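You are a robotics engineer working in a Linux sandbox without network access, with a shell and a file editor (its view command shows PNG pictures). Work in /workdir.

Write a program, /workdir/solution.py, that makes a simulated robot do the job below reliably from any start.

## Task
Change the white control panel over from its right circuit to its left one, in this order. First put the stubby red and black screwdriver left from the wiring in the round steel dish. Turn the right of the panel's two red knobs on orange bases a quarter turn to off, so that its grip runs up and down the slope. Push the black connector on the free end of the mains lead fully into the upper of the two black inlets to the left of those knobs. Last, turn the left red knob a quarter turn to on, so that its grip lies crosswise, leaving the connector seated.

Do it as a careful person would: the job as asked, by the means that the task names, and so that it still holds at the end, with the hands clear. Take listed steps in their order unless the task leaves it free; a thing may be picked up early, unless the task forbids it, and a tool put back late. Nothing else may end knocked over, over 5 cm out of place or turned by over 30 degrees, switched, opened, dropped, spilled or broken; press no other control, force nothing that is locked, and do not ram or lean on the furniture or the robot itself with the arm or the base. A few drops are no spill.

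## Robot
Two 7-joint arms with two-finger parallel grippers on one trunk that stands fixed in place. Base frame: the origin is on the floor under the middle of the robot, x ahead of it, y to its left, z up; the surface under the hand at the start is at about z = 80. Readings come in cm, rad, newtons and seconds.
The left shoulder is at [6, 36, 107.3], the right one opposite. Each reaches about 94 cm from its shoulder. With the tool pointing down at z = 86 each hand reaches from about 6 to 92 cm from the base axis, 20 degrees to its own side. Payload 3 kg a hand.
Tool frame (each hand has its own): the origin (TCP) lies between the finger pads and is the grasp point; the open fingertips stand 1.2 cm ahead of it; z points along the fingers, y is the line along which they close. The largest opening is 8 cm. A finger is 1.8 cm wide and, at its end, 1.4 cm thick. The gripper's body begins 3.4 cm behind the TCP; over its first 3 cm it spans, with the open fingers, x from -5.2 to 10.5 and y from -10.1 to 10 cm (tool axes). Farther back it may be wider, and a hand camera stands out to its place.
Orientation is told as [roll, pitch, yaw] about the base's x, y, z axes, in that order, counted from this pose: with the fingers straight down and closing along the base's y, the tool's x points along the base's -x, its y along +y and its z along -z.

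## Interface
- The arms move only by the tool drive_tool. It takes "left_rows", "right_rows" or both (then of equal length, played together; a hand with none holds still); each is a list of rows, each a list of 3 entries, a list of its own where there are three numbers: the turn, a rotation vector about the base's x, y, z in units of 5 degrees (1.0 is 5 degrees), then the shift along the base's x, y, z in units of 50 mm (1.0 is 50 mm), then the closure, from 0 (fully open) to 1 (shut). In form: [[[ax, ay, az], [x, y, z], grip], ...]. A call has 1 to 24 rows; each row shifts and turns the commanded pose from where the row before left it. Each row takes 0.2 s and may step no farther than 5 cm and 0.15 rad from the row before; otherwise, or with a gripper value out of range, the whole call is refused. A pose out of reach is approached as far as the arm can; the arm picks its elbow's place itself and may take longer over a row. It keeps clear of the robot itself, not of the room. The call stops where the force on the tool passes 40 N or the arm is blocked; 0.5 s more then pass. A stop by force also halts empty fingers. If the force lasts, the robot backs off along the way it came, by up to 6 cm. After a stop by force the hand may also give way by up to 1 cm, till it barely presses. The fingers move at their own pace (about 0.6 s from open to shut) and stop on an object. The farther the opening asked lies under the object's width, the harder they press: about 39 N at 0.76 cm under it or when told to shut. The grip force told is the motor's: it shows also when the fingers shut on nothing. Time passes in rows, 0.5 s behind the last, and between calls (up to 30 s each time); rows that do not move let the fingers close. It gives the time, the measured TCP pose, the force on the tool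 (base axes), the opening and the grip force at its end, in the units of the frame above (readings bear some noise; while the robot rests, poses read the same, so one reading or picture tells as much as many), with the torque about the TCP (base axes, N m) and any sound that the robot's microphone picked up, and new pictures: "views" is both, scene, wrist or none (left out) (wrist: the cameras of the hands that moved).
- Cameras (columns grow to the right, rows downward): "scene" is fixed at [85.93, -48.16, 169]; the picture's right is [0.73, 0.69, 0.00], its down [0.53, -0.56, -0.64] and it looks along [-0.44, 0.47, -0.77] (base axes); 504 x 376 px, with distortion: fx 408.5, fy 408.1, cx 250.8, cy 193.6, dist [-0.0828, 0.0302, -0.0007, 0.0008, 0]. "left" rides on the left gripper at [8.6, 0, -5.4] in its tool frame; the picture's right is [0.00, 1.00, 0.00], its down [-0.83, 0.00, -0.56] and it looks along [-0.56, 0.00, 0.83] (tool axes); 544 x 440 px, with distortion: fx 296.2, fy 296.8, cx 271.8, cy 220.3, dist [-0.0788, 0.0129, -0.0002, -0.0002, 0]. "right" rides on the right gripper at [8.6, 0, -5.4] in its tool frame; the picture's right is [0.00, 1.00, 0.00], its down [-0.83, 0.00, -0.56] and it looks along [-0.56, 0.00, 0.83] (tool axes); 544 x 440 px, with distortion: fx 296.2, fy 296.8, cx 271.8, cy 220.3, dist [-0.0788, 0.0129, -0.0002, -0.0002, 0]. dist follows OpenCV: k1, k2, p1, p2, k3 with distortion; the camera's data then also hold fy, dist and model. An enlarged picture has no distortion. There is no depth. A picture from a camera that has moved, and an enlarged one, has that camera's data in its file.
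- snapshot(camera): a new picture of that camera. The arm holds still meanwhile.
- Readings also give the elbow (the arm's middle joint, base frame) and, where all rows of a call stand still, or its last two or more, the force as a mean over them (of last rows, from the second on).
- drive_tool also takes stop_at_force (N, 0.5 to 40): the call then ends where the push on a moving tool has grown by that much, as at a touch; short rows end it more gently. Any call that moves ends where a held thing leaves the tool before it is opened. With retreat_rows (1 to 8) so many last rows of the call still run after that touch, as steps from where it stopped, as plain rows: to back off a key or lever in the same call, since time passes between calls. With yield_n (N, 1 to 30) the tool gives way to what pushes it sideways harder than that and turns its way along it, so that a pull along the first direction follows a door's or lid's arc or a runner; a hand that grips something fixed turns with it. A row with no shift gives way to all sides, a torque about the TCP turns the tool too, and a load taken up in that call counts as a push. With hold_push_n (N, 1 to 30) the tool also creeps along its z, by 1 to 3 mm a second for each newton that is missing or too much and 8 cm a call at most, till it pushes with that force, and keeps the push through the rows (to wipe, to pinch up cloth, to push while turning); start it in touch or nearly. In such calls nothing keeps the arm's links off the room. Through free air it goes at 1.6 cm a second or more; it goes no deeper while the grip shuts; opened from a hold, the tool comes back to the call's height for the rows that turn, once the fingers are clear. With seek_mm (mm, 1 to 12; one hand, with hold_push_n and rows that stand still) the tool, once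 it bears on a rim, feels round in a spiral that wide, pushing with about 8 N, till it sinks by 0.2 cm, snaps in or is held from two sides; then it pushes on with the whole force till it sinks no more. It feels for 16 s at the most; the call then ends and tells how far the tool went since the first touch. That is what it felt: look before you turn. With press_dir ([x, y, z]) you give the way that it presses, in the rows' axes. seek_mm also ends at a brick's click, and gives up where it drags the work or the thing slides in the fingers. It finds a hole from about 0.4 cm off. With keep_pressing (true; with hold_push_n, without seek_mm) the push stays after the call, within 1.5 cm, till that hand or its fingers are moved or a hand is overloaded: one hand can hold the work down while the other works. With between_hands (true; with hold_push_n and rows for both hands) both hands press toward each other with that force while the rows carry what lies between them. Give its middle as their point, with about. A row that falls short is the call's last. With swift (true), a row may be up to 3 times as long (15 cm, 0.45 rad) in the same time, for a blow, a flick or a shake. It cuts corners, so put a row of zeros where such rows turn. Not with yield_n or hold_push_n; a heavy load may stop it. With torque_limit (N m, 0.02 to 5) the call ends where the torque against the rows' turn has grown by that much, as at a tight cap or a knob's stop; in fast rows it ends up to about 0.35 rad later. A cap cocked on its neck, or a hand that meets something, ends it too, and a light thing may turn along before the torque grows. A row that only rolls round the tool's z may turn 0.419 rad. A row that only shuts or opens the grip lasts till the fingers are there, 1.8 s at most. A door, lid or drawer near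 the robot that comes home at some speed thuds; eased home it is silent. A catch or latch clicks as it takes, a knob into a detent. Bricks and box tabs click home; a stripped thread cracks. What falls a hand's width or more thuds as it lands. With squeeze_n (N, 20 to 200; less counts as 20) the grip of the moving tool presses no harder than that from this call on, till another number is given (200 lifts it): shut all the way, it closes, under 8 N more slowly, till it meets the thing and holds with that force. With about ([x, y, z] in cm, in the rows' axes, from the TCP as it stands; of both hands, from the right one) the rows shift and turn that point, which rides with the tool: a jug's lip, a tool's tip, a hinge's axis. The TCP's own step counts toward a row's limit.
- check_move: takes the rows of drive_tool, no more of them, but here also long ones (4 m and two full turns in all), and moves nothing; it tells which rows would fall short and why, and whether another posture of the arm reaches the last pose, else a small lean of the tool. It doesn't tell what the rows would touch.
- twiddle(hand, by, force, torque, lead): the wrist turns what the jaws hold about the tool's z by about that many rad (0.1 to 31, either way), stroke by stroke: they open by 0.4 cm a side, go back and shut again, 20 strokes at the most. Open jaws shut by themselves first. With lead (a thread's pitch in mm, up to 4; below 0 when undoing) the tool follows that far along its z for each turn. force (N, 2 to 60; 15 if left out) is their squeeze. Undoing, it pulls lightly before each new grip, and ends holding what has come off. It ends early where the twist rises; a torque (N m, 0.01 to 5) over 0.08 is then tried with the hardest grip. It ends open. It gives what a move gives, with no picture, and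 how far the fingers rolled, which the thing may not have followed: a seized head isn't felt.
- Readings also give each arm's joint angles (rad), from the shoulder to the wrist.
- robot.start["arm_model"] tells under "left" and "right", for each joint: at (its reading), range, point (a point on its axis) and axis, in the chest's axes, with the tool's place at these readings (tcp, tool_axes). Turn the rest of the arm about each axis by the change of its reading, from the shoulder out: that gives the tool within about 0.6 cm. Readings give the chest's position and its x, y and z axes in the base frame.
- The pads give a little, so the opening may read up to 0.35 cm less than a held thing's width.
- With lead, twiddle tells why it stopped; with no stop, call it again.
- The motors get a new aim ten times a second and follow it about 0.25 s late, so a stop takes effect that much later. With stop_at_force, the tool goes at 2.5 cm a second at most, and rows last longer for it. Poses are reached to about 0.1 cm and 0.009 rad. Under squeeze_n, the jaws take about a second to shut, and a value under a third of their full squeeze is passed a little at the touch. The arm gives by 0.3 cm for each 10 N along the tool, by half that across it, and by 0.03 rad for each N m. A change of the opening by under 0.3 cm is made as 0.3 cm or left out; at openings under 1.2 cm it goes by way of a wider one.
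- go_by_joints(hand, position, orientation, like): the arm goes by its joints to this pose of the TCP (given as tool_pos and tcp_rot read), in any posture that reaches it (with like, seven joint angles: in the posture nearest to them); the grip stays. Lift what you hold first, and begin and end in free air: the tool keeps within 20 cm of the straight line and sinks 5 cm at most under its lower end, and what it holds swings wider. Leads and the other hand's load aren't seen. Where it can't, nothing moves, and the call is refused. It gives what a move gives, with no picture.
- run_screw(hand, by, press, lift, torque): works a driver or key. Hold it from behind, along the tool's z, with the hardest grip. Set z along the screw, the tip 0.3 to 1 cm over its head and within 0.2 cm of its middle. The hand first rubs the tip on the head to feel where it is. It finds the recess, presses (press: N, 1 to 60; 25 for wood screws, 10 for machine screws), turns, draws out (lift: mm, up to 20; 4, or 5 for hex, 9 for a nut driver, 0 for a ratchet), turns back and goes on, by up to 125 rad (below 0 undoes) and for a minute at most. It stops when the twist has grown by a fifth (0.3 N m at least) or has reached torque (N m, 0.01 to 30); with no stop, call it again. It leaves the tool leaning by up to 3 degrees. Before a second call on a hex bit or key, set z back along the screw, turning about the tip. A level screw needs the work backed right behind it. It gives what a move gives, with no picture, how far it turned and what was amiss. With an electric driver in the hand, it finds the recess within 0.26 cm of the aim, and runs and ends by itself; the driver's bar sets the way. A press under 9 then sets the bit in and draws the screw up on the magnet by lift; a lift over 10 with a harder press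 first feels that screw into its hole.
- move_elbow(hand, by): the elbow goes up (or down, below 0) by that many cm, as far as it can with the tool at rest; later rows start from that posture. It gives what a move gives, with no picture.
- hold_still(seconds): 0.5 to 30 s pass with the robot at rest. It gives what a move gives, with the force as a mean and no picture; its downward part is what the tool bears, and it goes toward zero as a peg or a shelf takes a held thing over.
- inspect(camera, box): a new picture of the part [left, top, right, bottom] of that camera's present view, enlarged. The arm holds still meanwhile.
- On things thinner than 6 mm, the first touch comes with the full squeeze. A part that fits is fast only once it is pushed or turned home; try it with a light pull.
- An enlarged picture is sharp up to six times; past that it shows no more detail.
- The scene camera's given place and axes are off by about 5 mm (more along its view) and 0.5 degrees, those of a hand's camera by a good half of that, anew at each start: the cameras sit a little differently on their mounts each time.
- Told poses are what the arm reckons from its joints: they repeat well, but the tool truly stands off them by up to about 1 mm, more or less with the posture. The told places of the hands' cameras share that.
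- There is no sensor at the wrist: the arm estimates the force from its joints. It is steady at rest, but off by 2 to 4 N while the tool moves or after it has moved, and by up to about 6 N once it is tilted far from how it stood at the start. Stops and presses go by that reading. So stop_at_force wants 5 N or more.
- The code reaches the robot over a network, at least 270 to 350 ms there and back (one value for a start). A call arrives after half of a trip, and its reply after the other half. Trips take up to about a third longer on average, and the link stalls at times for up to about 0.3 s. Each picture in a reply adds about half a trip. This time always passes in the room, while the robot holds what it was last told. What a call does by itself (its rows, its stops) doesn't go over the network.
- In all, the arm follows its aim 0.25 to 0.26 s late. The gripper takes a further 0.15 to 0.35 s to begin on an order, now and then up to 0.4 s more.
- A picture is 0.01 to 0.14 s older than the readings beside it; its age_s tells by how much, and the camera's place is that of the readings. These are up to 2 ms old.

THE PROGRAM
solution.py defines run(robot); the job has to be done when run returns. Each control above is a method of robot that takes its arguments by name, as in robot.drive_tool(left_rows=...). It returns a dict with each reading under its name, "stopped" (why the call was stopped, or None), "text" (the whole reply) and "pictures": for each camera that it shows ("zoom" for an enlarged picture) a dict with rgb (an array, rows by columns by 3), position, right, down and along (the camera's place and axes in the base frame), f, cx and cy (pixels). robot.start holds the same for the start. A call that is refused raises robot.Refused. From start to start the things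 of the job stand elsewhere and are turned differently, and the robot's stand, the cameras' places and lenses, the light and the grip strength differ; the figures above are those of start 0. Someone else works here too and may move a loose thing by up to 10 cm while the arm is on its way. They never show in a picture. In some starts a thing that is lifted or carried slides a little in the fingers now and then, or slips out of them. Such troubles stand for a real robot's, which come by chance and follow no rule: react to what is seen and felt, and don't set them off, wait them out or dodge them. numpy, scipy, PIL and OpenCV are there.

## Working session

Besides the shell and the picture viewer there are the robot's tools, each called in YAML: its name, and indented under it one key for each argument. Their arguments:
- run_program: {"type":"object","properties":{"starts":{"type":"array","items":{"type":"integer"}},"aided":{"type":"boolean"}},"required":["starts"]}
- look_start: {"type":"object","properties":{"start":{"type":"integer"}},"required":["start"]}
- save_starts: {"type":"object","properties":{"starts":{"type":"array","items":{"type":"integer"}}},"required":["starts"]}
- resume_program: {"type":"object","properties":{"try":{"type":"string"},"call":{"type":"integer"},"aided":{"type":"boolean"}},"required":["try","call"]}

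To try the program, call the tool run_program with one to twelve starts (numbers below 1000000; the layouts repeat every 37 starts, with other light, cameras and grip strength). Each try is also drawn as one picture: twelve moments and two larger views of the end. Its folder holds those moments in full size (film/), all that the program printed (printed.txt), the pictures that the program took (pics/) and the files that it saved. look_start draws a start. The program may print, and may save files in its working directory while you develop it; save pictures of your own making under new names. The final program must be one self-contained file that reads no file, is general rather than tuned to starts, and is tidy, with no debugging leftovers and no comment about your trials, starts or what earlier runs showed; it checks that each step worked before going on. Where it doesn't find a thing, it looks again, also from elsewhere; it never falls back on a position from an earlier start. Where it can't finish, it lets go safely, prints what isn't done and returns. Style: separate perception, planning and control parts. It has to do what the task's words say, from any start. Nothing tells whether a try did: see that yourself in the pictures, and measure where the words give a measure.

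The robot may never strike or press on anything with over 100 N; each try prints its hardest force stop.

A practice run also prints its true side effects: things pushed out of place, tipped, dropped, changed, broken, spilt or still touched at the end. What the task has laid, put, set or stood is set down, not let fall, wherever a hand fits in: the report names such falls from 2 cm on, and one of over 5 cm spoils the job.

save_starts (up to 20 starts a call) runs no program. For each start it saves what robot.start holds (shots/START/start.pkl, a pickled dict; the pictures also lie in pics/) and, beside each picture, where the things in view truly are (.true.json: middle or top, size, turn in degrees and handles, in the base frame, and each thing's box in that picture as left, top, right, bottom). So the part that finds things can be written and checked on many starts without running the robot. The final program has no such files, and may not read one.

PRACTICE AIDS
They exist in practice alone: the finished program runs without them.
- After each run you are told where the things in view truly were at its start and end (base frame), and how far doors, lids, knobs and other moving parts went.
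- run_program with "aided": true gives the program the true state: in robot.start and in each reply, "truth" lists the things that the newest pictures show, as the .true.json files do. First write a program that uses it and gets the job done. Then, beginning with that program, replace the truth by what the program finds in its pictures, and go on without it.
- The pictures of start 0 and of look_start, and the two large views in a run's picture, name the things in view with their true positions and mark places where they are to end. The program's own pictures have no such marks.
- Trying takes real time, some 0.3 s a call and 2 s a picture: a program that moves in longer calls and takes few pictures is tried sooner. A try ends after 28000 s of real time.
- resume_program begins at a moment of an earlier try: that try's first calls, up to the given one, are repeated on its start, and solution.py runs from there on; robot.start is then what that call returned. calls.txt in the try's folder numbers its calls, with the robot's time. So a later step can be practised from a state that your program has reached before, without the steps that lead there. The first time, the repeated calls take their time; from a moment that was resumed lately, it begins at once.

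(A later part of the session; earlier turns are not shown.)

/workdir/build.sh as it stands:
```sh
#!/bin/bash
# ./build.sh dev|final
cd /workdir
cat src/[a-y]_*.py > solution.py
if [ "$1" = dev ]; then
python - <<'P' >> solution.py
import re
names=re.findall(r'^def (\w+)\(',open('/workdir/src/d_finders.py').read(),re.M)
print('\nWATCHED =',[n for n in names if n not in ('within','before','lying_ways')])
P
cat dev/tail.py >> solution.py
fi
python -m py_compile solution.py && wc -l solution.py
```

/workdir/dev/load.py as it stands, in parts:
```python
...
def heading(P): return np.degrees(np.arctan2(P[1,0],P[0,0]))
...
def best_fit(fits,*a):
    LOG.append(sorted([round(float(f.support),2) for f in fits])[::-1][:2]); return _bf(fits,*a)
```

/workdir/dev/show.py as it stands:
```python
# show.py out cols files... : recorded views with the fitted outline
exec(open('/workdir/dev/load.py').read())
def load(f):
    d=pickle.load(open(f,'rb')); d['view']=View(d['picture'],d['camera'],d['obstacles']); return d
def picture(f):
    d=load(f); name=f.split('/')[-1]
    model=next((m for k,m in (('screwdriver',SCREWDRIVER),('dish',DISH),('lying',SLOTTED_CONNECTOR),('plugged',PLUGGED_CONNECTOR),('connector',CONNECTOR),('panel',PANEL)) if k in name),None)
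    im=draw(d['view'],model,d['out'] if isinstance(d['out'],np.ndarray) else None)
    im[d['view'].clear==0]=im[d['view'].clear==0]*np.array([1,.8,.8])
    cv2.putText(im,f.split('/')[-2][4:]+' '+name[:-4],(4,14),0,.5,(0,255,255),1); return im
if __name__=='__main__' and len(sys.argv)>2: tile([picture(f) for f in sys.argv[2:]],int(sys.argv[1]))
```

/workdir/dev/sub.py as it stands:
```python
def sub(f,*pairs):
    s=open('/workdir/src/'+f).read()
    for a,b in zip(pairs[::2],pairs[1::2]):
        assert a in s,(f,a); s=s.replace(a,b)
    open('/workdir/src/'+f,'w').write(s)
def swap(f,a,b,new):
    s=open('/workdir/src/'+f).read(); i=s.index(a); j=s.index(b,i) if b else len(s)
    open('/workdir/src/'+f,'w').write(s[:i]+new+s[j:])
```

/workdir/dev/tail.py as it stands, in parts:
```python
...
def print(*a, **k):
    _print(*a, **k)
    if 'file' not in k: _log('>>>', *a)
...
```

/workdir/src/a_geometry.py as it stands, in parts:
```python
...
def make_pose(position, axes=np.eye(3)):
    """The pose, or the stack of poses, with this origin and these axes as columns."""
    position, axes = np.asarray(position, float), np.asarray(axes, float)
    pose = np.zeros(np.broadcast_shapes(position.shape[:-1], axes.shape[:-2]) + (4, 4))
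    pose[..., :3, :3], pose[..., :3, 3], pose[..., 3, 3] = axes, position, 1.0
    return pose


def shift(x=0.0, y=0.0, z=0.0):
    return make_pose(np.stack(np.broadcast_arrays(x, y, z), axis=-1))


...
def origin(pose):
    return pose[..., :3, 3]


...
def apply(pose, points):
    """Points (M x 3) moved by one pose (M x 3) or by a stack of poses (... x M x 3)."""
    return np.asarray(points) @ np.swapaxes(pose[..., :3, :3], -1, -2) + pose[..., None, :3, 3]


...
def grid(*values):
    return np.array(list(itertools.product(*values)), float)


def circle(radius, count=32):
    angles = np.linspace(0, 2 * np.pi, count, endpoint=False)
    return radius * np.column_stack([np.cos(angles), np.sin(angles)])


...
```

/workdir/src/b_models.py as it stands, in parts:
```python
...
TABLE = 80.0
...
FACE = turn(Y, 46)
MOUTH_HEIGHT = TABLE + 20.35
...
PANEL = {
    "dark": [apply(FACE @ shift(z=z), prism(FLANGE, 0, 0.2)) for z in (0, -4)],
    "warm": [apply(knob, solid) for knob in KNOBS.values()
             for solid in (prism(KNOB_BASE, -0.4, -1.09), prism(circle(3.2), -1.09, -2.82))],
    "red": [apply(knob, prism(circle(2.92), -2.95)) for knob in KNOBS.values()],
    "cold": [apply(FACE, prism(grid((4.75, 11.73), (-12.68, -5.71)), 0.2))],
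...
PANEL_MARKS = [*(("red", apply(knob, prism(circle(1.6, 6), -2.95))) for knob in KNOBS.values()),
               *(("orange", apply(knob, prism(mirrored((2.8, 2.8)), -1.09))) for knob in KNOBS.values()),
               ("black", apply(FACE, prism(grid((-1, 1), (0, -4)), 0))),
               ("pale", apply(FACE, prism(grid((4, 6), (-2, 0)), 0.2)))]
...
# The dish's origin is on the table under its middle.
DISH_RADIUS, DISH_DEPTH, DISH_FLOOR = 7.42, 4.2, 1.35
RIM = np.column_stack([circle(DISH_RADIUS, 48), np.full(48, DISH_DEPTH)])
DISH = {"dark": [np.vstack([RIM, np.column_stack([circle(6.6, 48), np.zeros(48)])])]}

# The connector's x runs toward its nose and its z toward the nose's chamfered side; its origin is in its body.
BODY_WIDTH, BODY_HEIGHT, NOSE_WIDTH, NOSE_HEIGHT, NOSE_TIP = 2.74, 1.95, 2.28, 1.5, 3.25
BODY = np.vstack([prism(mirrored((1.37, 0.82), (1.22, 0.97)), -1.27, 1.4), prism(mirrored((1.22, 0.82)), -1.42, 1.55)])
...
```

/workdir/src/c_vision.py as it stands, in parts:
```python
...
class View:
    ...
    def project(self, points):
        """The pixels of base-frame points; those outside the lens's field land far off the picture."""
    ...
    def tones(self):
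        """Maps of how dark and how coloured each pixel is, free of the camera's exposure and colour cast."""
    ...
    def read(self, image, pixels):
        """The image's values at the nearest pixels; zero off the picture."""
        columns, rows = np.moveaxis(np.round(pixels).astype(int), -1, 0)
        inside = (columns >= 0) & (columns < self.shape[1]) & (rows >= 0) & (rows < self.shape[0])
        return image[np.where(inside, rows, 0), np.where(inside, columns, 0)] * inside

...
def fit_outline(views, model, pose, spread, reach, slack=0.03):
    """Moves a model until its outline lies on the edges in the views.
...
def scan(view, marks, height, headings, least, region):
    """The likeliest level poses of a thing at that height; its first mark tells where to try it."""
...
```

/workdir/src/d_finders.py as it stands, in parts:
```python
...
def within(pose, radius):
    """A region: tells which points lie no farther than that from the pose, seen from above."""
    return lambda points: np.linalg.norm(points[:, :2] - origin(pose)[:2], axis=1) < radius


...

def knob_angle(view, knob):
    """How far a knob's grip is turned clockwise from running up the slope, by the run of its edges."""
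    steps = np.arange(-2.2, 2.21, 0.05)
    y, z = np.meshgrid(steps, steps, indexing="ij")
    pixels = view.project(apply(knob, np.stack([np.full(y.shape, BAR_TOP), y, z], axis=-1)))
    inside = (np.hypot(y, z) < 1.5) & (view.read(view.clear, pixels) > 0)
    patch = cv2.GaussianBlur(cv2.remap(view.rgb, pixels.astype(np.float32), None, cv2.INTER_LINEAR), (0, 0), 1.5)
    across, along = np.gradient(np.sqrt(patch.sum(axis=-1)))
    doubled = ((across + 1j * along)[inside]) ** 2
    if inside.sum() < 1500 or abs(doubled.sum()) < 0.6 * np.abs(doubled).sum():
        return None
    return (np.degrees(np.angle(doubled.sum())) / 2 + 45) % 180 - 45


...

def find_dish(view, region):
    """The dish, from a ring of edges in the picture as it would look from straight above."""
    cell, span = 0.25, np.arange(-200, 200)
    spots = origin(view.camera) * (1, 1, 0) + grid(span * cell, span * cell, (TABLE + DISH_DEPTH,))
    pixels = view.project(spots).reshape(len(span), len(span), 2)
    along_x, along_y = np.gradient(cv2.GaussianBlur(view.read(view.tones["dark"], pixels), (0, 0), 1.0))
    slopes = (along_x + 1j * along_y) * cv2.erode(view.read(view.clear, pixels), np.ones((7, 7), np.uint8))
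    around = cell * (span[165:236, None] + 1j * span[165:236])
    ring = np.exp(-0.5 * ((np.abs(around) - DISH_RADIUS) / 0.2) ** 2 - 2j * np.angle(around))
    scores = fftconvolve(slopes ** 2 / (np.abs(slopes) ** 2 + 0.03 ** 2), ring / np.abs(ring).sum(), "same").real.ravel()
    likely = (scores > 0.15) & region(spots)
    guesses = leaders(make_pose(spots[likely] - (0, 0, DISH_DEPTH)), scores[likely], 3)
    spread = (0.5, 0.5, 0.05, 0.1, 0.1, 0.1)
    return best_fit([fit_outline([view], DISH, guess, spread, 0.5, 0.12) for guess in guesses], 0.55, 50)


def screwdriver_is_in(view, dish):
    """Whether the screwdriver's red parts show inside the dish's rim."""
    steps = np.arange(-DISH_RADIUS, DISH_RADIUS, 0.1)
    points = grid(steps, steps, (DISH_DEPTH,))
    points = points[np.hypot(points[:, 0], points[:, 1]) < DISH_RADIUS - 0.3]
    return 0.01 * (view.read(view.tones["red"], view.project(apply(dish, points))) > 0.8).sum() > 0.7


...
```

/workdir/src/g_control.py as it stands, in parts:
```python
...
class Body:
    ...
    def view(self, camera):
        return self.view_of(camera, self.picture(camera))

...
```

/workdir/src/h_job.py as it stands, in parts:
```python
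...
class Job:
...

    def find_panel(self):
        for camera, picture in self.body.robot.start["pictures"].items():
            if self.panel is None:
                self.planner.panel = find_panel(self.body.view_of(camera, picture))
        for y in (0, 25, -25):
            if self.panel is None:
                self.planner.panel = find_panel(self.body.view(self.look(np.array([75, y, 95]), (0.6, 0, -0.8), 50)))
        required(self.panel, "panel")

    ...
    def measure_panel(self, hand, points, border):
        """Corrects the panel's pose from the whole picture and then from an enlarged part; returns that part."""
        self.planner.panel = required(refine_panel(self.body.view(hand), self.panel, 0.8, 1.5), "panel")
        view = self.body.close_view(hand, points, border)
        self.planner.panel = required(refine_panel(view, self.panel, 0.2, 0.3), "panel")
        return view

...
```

View /workdir/viz/m.png

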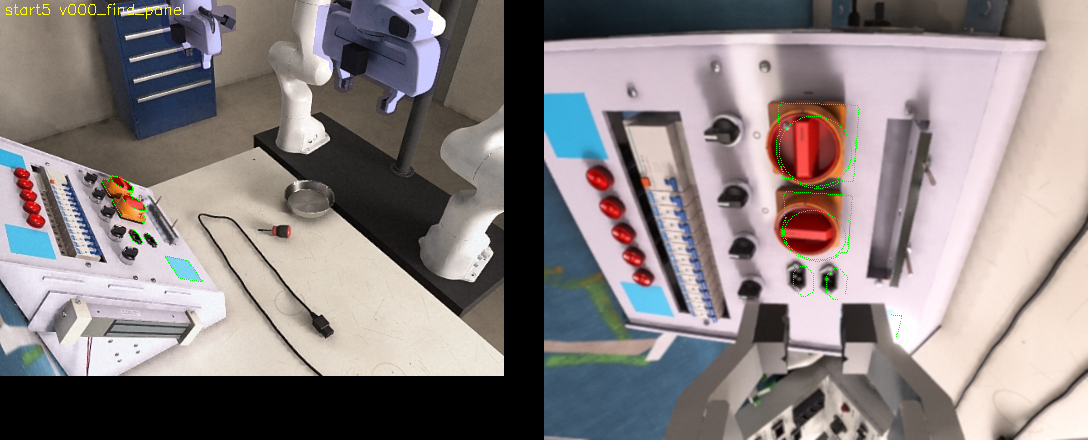

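```bash
cd /workdir && grep -h "find_dish" runs/01[5-8]*/log.txt | sed -E "s/h-?0.0 p-?0.0 top\[[^]]*\]//; s/, 'yaw.*\}//" | cut -c1-150; ls runs/018_start5/*dish*; python dev/show.py 2 runs/018_start5/v0*_find_dish.pkl
```

```text
[  2   2.1]     find_dish None [[(0.33, 24), (0.11, 36)]] {'centre': [34.4, -21.5, 82.1]
[  4   6.6]     find_dish [ 34.42 -21.61  80.01]  [[(0.83, 87), (0.26, 87)]] {'centre': [34.4, -21.5, 82.1] err [ 0.02 -0.11 -2.09]
[ 16  35.0]     find_dish [ 34.55 -21.94  80.01]  [[(0.7, 172), (0.19, 160)]] {'centre': [34.4, -21.5, 82.1] err [ 0.15 -0.44 -2.09]
[ 23  51.4]     find_dish [ 34.42 -21.56  80.  ]  [[(0.72, 102), (0.31, 102)]] {'centre': [34.4, -21.5, 82.1] err [ 0.02 -0.06 -2.1 ]
[  2   2.9]     find_dish None [[(0.32, 28), (0.25, 36)]] {'centre': [28.9, -32.8, 82.1]
[  4   7.6]     find_dish [ 28.94 -32.77  80.01]  [[(0.87, 87), (0.22, 87)]] {'centre': [28.9, -32.8, 82.1] err [ 0.04  0.03 -2.09]
[ 16  33.9]     find_dish [ 28.86 -32.78  80.05]  [[(0.81, 205), (0.33, 206)]] {'centre': [28.9, -32.8, 82.1] err [-0.04  0.02 -2.05]
[ 23  51.0]     find_dish [ 28.92 -32.78  80.01]  [[(0.8, 103), (0.3, 103)]] {'centre': [28.9, -32.8, 82.1] err [ 0.02  0.02 -2.09]
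[  2   2.2]     find_dish None [[(0.6, 47), (0.27, 55)]] {'centre': [33.0, 3.6, 82.1]
[  4   7.6]     find_dish [32.89  3.59 80.  ]  [[(0.72, 87), (0.21, 87)]] {'centre': [33.0, 3.6, 82.1] err [-0.11 -0.01 -2.1 ]
[ 16  40.5]     find_dish [32.98  3.63 80.01]  [[(0.9, 182), (0.29, 160)]] {'centre': [33.0, 3.6, 82.1] err [-0.02  0.03 -2.09]
[ 23  59.0]     find_dish [33.06  3.56 80.  ]  [[(0.71, 102), (0.25, 102)]] {'centre': [33.0, 3.6, 82.1] err [ 0.06 -0.04 -2.1 ]
[  2   2.3]     find_dish None [[(0.41, 83), (0.35, 84)]] {'centre': [29.4, 1.1, 82.1]
[  4   6.0]     find_dish [29.34  1.   80.  ]  [[(0.58, 84), (0.1, 84)]] {'centre': [29.4, 1.1, 82.1] err [-0.06 -0.1  -2.1 ]
[ 16  34.5]     find_dish [29.35  1.46 79.98]  [[(0.7, 212), (0.27, 205)]] {'centre': [29.4, 1.1, 82.1] err [-0.05  0.36 -2.12]
[ 23  50.3]     find_dish [29.81  0.93 80.  ]  [[(0.6, 101), (0.22, 101)]] {'centre': [29.4, 1.1, 82.1] err [ 0.41 -0.17 -2.1 ]
[  2   1.9]     find_dish None [[(0.64, 47), (0.27, 55)]] {'centre': [33.0, 3.6, 82.1]
[  4   6.4]     find_dish [32.87  3.6  80.  ]  [[(0.77, 87), (0.17, 87)]] {'centre': [33.0, 3.6, 82.1] err [-0.13 -0.   -2.1 ]
[ 20  47.1]     find_dish [33.05  3.61 80.01]  [[(0.72, 102), (0.25, 102)]] {'centre': [33.0, 3.6, 82.1] err [ 0.05  0.01 -2.09]
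[ 32  75.2]     find_dish [33.21  3.02 80.  ]  [[(0.57, 205), (0.52, 203)]] {'centre': [33.0, 3.6, 82.1] err [ 0.21 -0.58 -2.1 ]
[ 39  91.1]     find_dish [32.92  3.62 80.  ]  [[(0.72, 102), (0.25, 102)]] {'centre': [33.0, 3.6, 82.1] err [-0.08  0.02 -2.1 ]
runs/018_start5/v002_find_dish.pkl
runs/018_start5/v004_find_dish.pkl
runs/018_start5/v016_find_dish.pkl
runs/018_start5/v023_find_dish.pkl
```

View /workdir/viz/m.png

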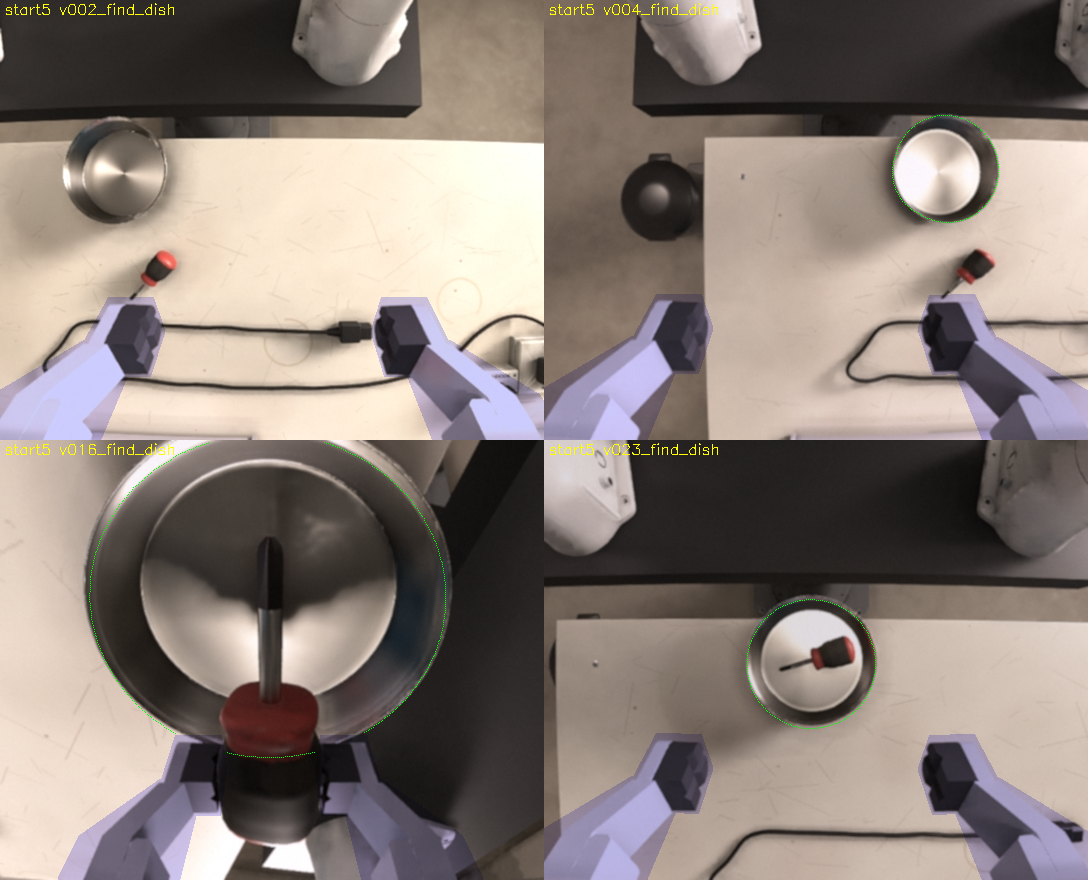

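```bash
cd /workdir && cat dev/t9.py | head -30; cat > dev/t12.py <<'E'
exec(open('/workdir/dev/show.py').read().split("if __name__")[0])
CELL=0.25
def ring_scores(view, spots, radius, width):
    pixels = view.project(spots)
    along_x, along_y = np.gradient(cv2.GaussianBlur(view.read(view.tones["hollow"], pixels), (0, 0), 1.0))
    slopes = (along_x + 1j * along_y) * cv2.erode(view.read(view.clear, pixels), np.ones((7, 7), np.uint8))
    span=CELL*np.arange(-35,36)
    around = span[:, None] + 1j * span
    ring = np.exp(-0.5 * ((np.abs(around) - radius) / width) ** 2 - 2j * np.angle(around))
    return fftconvolve(slopes ** 2 / (np.abs(slopes) ** 2 + K ** 2), ring / np.abs(ring).sum(), "same").real
K=float(sys.argv[1]); R=float(sys.argv[2])
rows=[]
for f in sorted(glob.glob('runs/01[3-9]*/*find_dish.pkl')):
    d=load(f); v=d['view']
    t=d['truth'].get('steel parts dish')
    if not t: continue
    c=np.array(t[1]['centre'][:2])
    span=CELL*np.arange(-200,200)
    spots=(origin(v.camera)*(1,1,0)+grid(span,span,(TABLE,))).reshape(400,400,3)
    a=ring_scores(v,spots+(0,0,DISH_DEPTH),7.42,0.2); b=ring_scores(v,spots+(0,0,DISH_FLOOR),R,0.2)
    s=np.sqrt(np.maximum(a,0)*np.maximum(b,0))
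    dist=np.linalg.norm(spots[...,:2]-c,axis=-1); reg=(spots[...,0]>15)&(spots[...,0]<70)
    near=np.where(dist<1.5,s,-1); i=np.unravel_index(near.argmax(),s.shape)
    vis=v.read(v.clear,v.project(apply(shift(*c,80),RIM))).mean()
    far=np.where((dist>2)&reg,s,-1); j=np.unravel_index(far.argmax(),s.shape)
    print(f[5:22],'vis %.2f rim %.2f floor %.2f both %.2f err %.2f | false %.2f at %.0f'%(vis,a[i],b[i],s[i],dist[i],s[j],dist[j]))
E
python dev/t12.py 0.012 5.15
```

```text
__name__='x'; exec(open('dev/show.py').read())
for f in sorted(glob.glob('runs/013*/v*find_dish*'))+sorted(glob.glob('runs/013*/v*find_screw*'))[-12:]:
    d=load(f); t=np.array(d['truth']['steel parts dish'][1]['centre']); t0=time.time(); P=find_dish(d['view'],within(make_pose(t),25))
    print(f[-28:],LOG[-1],None if P is None else (origin(P)-t,screwdriver_is_in(d['view'],P)),'%.1f'%(time.time()-t0))
013_start0/v005_f vis 0.12 rim 0.15 floor 0.21 both 0.18 err 1.31 | false 0.27 at 82
013_start0/v007_f vis 1.00 rim 0.49 floor 0.18 both 0.29 err 1.01 | false 0.36 at 16
013_start0/v019_f vis 0.73 rim 0.32 floor 0.19 both 0.25 err 0.90 | false 0.14 at 3
013_start0/v024_f vis 0.73 rim 0.31 floor 0.17 both 0.23 err 0.82 | false 0.14 at 3
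013_start0/v029_f vis 0.73 rim 0.34 floor 0.17 both 0.24 err 0.87 | false 0.14 at 3
013_start0/v034_f vis 0.73 rim 0.30 floor 0.21 both 0.25 err 1.01 | false 0.14 at 3
013_start0/v068_f vis 0.40 rim 0.11 floor 0.08 both 0.10 err 1.27 | false 0.15 at 15
013_start0/v070_f vis 0.44 rim 0.15 floor 0.19 both 0.17 err 1.19 | false 0.21 at 14
013_start0/v072_f vis 0.46 rim 0.28 floor 0.17 both 0.22 err 1.43 | false 0.26 at 25
013_start0/v075_f vis 0.77 rim 0.19 floor 0.22 both 0.20 err 1.27 | false 0.17 at 2
013_start0/v077_f vis 1.00 rim 0.43 floor 0.20 both 0.29 err 0.82 | false 0.23 at 3
013_start0/v082_f vis 0.71 rim 0.24 floor 0.19 both 0.22 err 0.96 | false 0.17 at 2
013_start0/v084_f vis 0.92 rim 0.51 floor 0.21 both 0.33 err 0.70 | false 0.24 at 3
015_start2/v002_f vis 0.21 rim 0.17 floor 0.26 both 0.21 err 1.09 | false 0.27 at 3
015_start2/v004_f vis 1.00 rim 0.48 floor 0.28 both 0.37 err 1.21 | false 0.33 at 18
015_start2/v016_f vis 0.81 rim 0.42 floor 0.28 both 0.34 err 1.25 | false 0.33 at 2
015_start2/v023_f vis 1.00 rim 0.59 floor 0.34 both 0.45 err 1.27 | false 0.40 at 2
016_start0/v002_f vis 0.10 rim 0.13 floor 0.19 both 0.16 err 1.32 | false 0.27 at 83
016_start0/v004_f vis 1.00 rim 0.47 floor 0.17 both 0.28 err 1.07 | false 0.37 at 16
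016_start0/v016_f vis 0.77 rim 0.39 floor 0.14 both 0.24 err 1.42 | false 0.17 at 7
016_start0/v023_f vis 1.00 rim 0.49 floor 0.39 both 0.44 err 1.32 | false 0.41 at 3
016_start7/v002_f vis 0.56 rim 0.29 floor 0.31 both 0.30 err 1.31 | false 0.30 at 3
016_start7/v004_f vis 1.00 rim 0.62 floor 0.37 both 0.48 err 1.37 | false 0.39 at 2
016_start7/v016_f vis 0.83 rim 0.30 floor 0.24 both 0.27 err 1.42 | false 0.25 at 2
016_start7/v023_f vis 1.00 rim 0.55 floor 0.41 both 0.47 err 1.03 | false 0.35 at 22
018_start5/v002_f vis 1.00 rim 0.54 floor 0.16 both 0.29 err 0.80 | false 0.25 at 62
018_start5/v004_f vis 1.00 rim 0.61 floor 0.29 both 0.42 err 1.45 | false 0.48 at 3
018_start5/v016_f vis 0.79 rim 0.45 floor 0.13 both 0.24 err 1.39 | false 0.19 at 5
018_start5/v023_f vis 1.00 rim 0.54 floor 0.33 both 0.42 err 1.33 | false 0.36 at 2
018_start7/v002_f vis 0.56 rim 0.31 floor 0.30 both 0.30 err 1.23 | false 0.30 at 3
018_start7/v004_f vis 1.00 rim 0.59 floor 0.37 both 0.47 err 1.31 | false 0.39 at 2
018_start7/v020_f vis 1.00 rim 0.45 floor 0.41 both 0.43 err 1.30 | false 0.35 at 22
018_start7/v032_f vis 0.77 rim 0.42 floor 0.28 both 0.34 err 0.54 | false 0.25 at 2
018_start7/v039_f vis 1.00 rim 0.68 floor 0.36 both 0.49 err 1.28 | false 0.41 at 2
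```

```bash
cd /workdir && cat > dev/t13.py <<'E'
exec(open('/workdir/dev/show.py').read().split("if __name__")[0])
rs=np.arange(4,8.2,0.1); hs=np.arange(0,5,0.2); tot=np.zeros((len(hs),len(rs))); n=0
for f in sorted(glob.glob('runs/01[5-9]*/*find_dish.pkl')):
    d=load(f); v=d['view']; c=np.array(d['truth']['steel parts dish'][1]['centre'][:2])
    if v.read(v.clear,v.project(apply(shift(*c,80),RIM))).mean()<0.7: continue
    u=circle(1,90); n+=1
    for i,h in enumerate(hs):
        def val(r):
            P=np.concatenate([c+r[:,None,None]*u,np.full((len(r),90,1),80+h)],-1)
            return map_coordinates(v.tones['hollow'],v.project(P).transpose(2,0,1)[::-1],order=1)
        g=val(rs+.15)-val(rs-.15); tot[i]+=(g**2/(g**2+.04**2)).mean(1)
tot/=n
from scipy.ndimage import maximum_filter
for i,j in zip(*np.nonzero((tot==maximum_filter(tot,5))&(tot>.3))): print('h %.1f r %.1f %.2f'%(hs[i],rs[j],tot[i,j]))
E
python dev/t13.py
```

```text
h 1.4 r 6.3 0.83
h 4.4 r 7.4 0.79
```

```bash
cd /workdir && python dev/t12.py 0.012 6.28 | cut -c5-
```

```text
start0/v005_f vis 0.12 rim 0.15 floor 0.25 both 0.20 err 1.31 | false 0.22 at 3
start0/v007_f vis 1.00 rim 0.77 floor 0.57 both 0.66 err 0.13 | false 0.40 at 17
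start0/v019_f vis 0.73 rim 0.38 floor 0.33 both 0.35 err 0.17 | false 0.23 at 2
start0/v024_f vis 0.73 rim 0.43 floor 0.30 both 0.36 err 0.09 | false 0.24 at 2
start0/v029_f vis 0.73 rim 0.39 floor 0.35 both 0.37 err 0.20 | false 0.23 at 2
start0/v034_f vis 0.73 rim 0.41 floor 0.35 both 0.38 err 0.06 | false 0.25 at 2
start0/v068_f vis 0.40 rim 0.20 floor 0.15 both 0.17 err 0.05 | false 0.16 at 15
start0/v070_f vis 0.44 rim 0.28 floor 0.23 both 0.26 err 0.09 | false 0.18 at 14
start0/v072_f vis 0.46 rim 0.32 floor 0.24 both 0.28 err 0.18 | false 0.28 at 26
start0/v075_f vis 0.77 rim 0.38 floor 0.32 both 0.35 err 0.17 | false 0.21 at 2
start0/v077_f vis 1.00 rim 0.59 floor 0.39 both 0.48 err 0.15 | false 0.29 at 2
start0/v082_f vis 0.71 rim 0.38 floor 0.38 both 0.38 err 0.22 | false 0.25 at 2
start0/v084_f vis 0.92 rim 0.54 floor 0.43 both 0.48 err 0.22 | false 0.29 at 2
start2/v002_f vis 0.21 rim 0.17 floor 0.28 both 0.22 err 1.36 | false 0.25 at 2
start2/v004_f vis 1.00 rim 0.82 floor 0.77 both 0.79 err 0.22 | false 0.41 at 2
start2/v016_f vis 0.81 rim 0.50 floor 0.39 both 0.44 err 0.01 | false 0.31 at 2
start2/v023_f vis 1.00 rim 0.80 floor 0.78 both 0.79 err 0.07 | false 0.49 at 2
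start0/v002_f vis 0.10 rim 0.13 floor 0.25 both 0.18 err 1.32 | false 0.22 at 3
start0/v004_f vis 1.00 rim 0.78 floor 0.55 both 0.65 err 0.11 | false 0.39 at 17
start0/v016_f vis 0.77 rim 0.45 floor 0.37 both 0.41 err 0.30 | false 0.22 at 2
start0/v023_f vis 1.00 rim 0.83 floor 0.78 both 0.80 err 0.14 | false 0.48 at 2
start7/v002_f vis 0.56 rim 0.36 floor 0.48 both 0.41 err 1.41 | false 0.44 at 2
start7/v004_f vis 1.00 rim 0.79 floor 0.94 both 0.86 err 0.12 | false 0.48 at 2
start7/v016_f vis 0.83 rim 0.60 floor 0.45 both 0.52 err 0.20 | false 0.30 at 2
start7/v023_f vis 1.00 rim 0.82 floor 0.81 both 0.81 err 0.12 | false 0.45 at 2
start5/v002_f vis 1.00 rim 0.61 floor 0.42 both 0.51 err 0.19 | false 0.39 at 2
start5/v004_f vis 1.00 rim 0.82 floor 0.94 both 0.88 err 0.22 | false 0.51 at 3
start5/v016_f vis 0.79 rim 0.54 floor 0.59 both 0.56 err 0.36 | false 0.19 at 2
start5/v023_f vis 1.00 rim 0.74 floor 0.86 both 0.80 err 0.37 | false 0.45 at 2
start7/v002_f vis 0.56 rim 0.35 floor 0.49 both 0.41 err 1.39 | false 0.44 at 2
start7/v004_f vis 1.00 rim 0.77 floor 0.94 both 0.86 err 0.06 | false 0.48 at 2
start7/v020_f vis 1.00 rim 0.81 floor 0.81 both 0.81 err 0.16 | false 0.44 at 2
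start7/v032_f vis 0.77 rim 0.43 floor 0.46 both 0.45 err 0.23 | false 0.29 at 2
start7/v039_f vis 1.00 rim 0.86 floor 0.91 both 0.89 err 0.13 | false 0.51 at 2
```

```bash
cd /workdir && cat > dev/t12.py <<'E'
exec(open('/workdir/dev/show.py').read().split("if __name__")[0])
CELL=0.2
data=[]
for f in sorted(glob.glob('runs/01[3-9]*/*find_dish.pkl')):
    d=load(f); v=d['view']; c=np.array(d['truth']['steel parts dish'][1]['centre'][:2])
    span=CELL*np.arange(-225,225)
    spots=(origin(v.camera)*(1,1,0)+grid(span,span,(TABLE,))).reshape(450,450,3)
    L=[]
    for h,r in ((4.35,7.42),(1.4,6.3)):
        px=v.project(spots+(0,0,h)); img=map_coordinates(v.tones['hollow'],px.transpose(2,0,1)[::-1],order=1,mode='nearest')
        L.append((img,cv2.erode(v.read(v.clear,px),np.ones((5,5),np.uint8)),r))
    data.append((f,c,spots,L))
span=CELL*np.arange(-45,46); around = span[:, None] + 1j * span
for K,blur,flank in grid((0.012,0.025,0.05),(0.6,1.0),(0,1)):
    T=[];F=[];E=[]
    for f,c,spots,L in data:
        S=[];V=[]
        for img,clear,r in L:
            gx,gy=np.gradient(cv2.GaussianBlur(img,(0,0),blur)); g=(gx+1j*gy)*clear
            ring=np.exp(-0.5*((np.abs(around)-r)/0.15)**2); ring/=ring.sum()
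            wide=np.exp(-0.5*((np.abs(around)-r)/0.7)**2); wide/=wide.sum()
            vis=fftconvolve(clear.astype(float),ring,'same')
            S.append(fftconvolve(g**2/(np.abs(g)**2+K*K),(ring-flank*wide)*np.exp(-2j*np.angle(around)),'same').real/np.maximum(vis,.6)); V.append(vis)
        s=np.sqrt(np.maximum(S[0],0)*np.maximum(S[1],0))*(V[0]>0.65)
        dist=np.linalg.norm(spots[...,:2]-c,axis=-1); reg=(spots[...,0]>15)&(spots[...,0]<70)
        i=np.unravel_index(dist.argmin(),s.shape)
        if V[0][i]>0.66: T.append(s[dist<.7].max()); E.append(dist.ravel()[(s*reg).argmax()])
        F.append(s[(dist>1.5)&reg].max())
    print(K,blur,flank,'true',np.sort(T)[:4],'false',np.sort(F)[-3:],'err %.2f'%max(E),len(T))
E
python dev/t12.py
```

```text
0.012 0.6 0.0 true [0.53 0.53 0.55 0.57] false [0.47 0.48 0.51] err 0.26 20
0.012 0.6 1.0 true [0.19 0.2  0.23 0.24] false [0.11 0.12 0.13] err 0.26 20
0.012 1.0 0.0 true [0.51 0.53 0.53 0.55] false [0.49 0.49 0.52] err 0.23 20
0.012 1.0 1.0 true [0.17 0.18 0.2  0.22] false [0.11 0.12 0.13] err 0.25 20
0.025 0.6 0.0 true [0.45 0.45 0.46 0.47] false [0.39 0.4  0.42] err 0.23 20
0.025 0.6 1.0 true [0.19 0.2  0.21 0.23] false [0.1  0.1  0.11] err 0.23 20
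0.025 1.0 0.0 true [0.42 0.42 0.43 0.45] false [0.4  0.41 0.44] err 0.23 20
0.025 1.0 1.0 true [0.16 0.18 0.18 0.2 ] false [0.1  0.11 0.11] err 0.23 20
0.05 0.6 0.0 true [0.3  0.32 0.33 0.34] false [0.3  0.31 0.32] err 0.23 20
0.05 0.6 1.0 true [0.15 0.16 0.16 0.18] false [0.09 0.1  0.1 ] err 0.23 20
0.05 1.0 0.0 true [0.26 0.26 0.29 0.29] false [0.3  0.31 0.33] err 0.23 20
0.05 1.0 1.0 true [0.11 0.13 0.13 0.14] false [0.09 0.09 0.09] err 0.23 20
```

```bash
cd /workdir && python - <<'E'
exec(open('dev/sub.py').read())
swap('d_finders.py','def find_dish','def screwdriver_is_in','''def ring_scores(view, spots, cell, radius):
    """How sharply a level ring of edges stands out around each spot of a grid; zero where too little of it shows."""
    pixels = view.project(spots)
    image = map_coordinates(view.tones["hollow"], np.moveaxis(pixels, -1, 0)[::-1], order=1, mode="nearest")
    clear = cv2.erode(view.read(view.clear, pixels), np.ones((5, 5), np.uint8)).astype(float)
    along_x, along_y = np.gradient(cv2.GaussianBlur(image, (0, 0), 0.6))
    slopes = (along_x + 1j * along_y) * clear
    span = np.arange(-45, 46) * cell
    around = span[:, None] + 1j * span
    narrow, wide = (np.exp(-0.5 * ((np.abs(around) - radius) / width) ** 2) for width in (0.15, 0.7))
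    ring = (narrow / narrow.sum() - wide / wide.sum()) * np.exp(-2j * np.angle(around))
    scores = fftconvolve(slopes ** 2 / (np.abs(slopes) ** 2 + 0.025 ** 2), ring, "same").real
    shown = fftconvolve(clear, narrow / narrow.sum(), "same")
    return np.maximum(scores, 0) / np.maximum(shown, 0.6) * (shown > 0.55)


def find_dish(view, region):
    """The dish, from the rings of its rim and of its floor's edge."""
    cell, size = 0.2, 451
    span = (np.arange(size) - size // 2) * cell
    spots = origin(view.camera) * (1, 1, 0) + grid(span, span, (TABLE,))
    rim, floor = (ring_scores(view, (spots + height * Z).reshape(size, size, 3), cell, radius) for radius, height in
                  ((DISH_RADIUS, DISH_DEPTH), (FLOOR_RADIUS, DISH_FLOOR)))
    scores = np.sqrt(rim * floor).ravel() * region(spots)
    return make_pose(spots[scores.argmax()]) if scores.max() > 0.14 else None


''')
swap('b_models.py','DISH_RADIUS, DISH_DEPTH','\n# The connector','''DISH_RADIUS, DISH_DEPTH, FLOOR_RADIUS, DISH_FLOOR = 7.42, 4.35, 6.3, 1.38
''')
swap('d_finders.py','def find_panel','def knob_angle','''def find_panel(view, expected=()):
    """The panel, wherever it is in the view or near one of the expected poses."""
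    guesses = scan(view, PANEL_MARKS, MOUTH_HEIGHT, np.arange(-45, 46, 5), 0.05, within(shift(60, 0), 70))[:3]
    spread = (1, 1, 0.4, 0.05, 0.05, 3)
    return best_fit([fit_outline([view], PANEL, guess, spread, 0.8) for guess in (*expected, *guesses)], 0.6, 60)


def refine_panel(view, panel):
    return best_fit([fit_outline([view], PANEL, panel, (0.2, 0.2, 0.2, 0.05, 0.05, 0.3), 0.25)], 0.55, 60)


''')
sub('h_job.py','refine_panel(self.body.view(hand), self.panel, 0.8, 1.5)','find_panel(self.body.view(hand), [self.panel])','refine_panel(view, self.panel, 0.2, 0.3)','refine_panel(view, self.panel)')
E
sed -i "s/'within','before','lying_ways'/'within','before','lying_ways','ring_scores'/" build.sh
cat >> dev/load.py <<'E'
RIM = np.column_stack([circle(DISH_RADIUS, 48), np.full(48, DISH_DEPTH)]); DISH={"dark":[RIM]}
E
cat > dev/t14.py <<'E'
exec(open('/workdir/dev/show.py').read().split("if __name__")[0])
out=[]
for f in sorted(glob.glob('runs/01[3-9]*/*find_dish.pkl')):
    d=load(f); c=np.array(d['truth']['steel parts dish'][1]['centre'][:2])
    P=find_dish(d['view'],lambda p:(p[:,0]>15)&(p[:,0]<70))
    out.append('%.2f:%s'%(d['view'].read(d['view'].clear,d['view'].project(apply(shift(*c,80),RIM))).mean(),'-' if P is None else '%.2f'%np.linalg.norm(origin(P)[:2]-c)))
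print(' '.join(out))
prev=None
for f in sorted(glob.glob('runs/018*/*refine_panel.pkl')):
    d=load(f)
    if d['args'][1]!=0.8: continue
    t0=time.time(); LOG.clear(); P=find_panel(d['view'],[d['args'][0]])
    t=d['truth']['upper power inlet'][1]['centre']
    print(f[5:21],None if P is None else (origin(P@FACE@shift(1.05))-t,round(float(heading(P)),1)),LOG,'%.1fs'%(time.time()-t0))
E
python dev/t14.py | sed 's/array//'
```

```text
0.10:- 1.00:0.08 0.73:0.07 0.73:0.06 0.73:0.10 0.73:0.09 0.40:- 0.44:- 0.46:- 0.77:0.11 1.00:0.11 0.71:0.17 0.92:0.08 0.19:- 1.00:0.13 0.81:0.22 1.00:0.15 0.06:- 1.00:0.08 0.77:0.03 1.00:0.10 0.54:- 1.00:0.20 0.83:0.04 1.00:0.12 1.00:0.19 1.00:0.20 0.79:0.10 1.00:0.23 0.54:- 1.00:0.02 1.00:0.13 0.75:0.10 1.00:0.08
018_start5/v026_ (([ 0.36, -0.23, -0.06]), -0.2) [[0.73, 0.44]] 0.2s
018_start5/v032_ (([ 0.37, -0.21, -0.04]), -0.2) [[0.75, 0.38]] 0.2s
018_start5/v038_ (([ 0.38, -0.21, -0.05]), -0.1) [[0.74, 0.33]] 0.2s
018_start5/v044_ (([ 0.38, -0.24, -0.04]), -0.2) [[0.74, 0.38]] 0.2s
018_start5/v050_ (([ 0.35, -0.26, -0.06]), -0.1) [[0.75, 0.35]] 0.2s
018_start5/v056_ (([ 0.37, -0.25, -0.06]), -0.1) [[0.73, 0.37]] 0.2s
018_start5/v062_ (([ 0.36, -0.23, -0.04]), -0.1) [[0.74, 0.39]] 0.2s
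018_start5/v068_ (([ 0.36, -0.21, -0.06]), -0.1) [[0.74, 0.43]] 0.2s
018_start7/v042_ (([ 0.14, -0.1 , -0.05]), -0.2) [[0.79, 0.68]] 0.2s
018_start7/v045_ (([ 0.01, -0.11,  0.1 ]), -0.0) [[0.72, 0.7]] 0.2s
018_start7/v054_ (([ 0.08, -0.06, -0.03]), 0.1) [[0.9, 0.9]] 0.2s
018_start7/v095_ (([-0.02,  0.15,  0.14]), 0.3) [[0.86]] 0.2s
018_start7/v107_ (([-0.  ,  0.  , -0.06]), 0.3) [[0.91]] 0.2s
018_start7/v113_ (([ 0.09, -0.08, -0.04]), 0.1) [[0.93, 0.93]] 0.3s
018_start7/v116_ (([ 0.02, -0.03,  0.03]), -0.0) [[0.88, 0.87]] 0.3s
018_start7/v125_ (([ 0.05, -0.12, -0.05]), -0.1) [[0.9, 0.87]] 0.2s
018_start7/v130_ (([-0.  ,  0.  , -0.05]), 0.3) [[0.91]] 0.2s
```

```bash
cd /workdir && ./build.sh dev
```

```text
1458 solution.py
```

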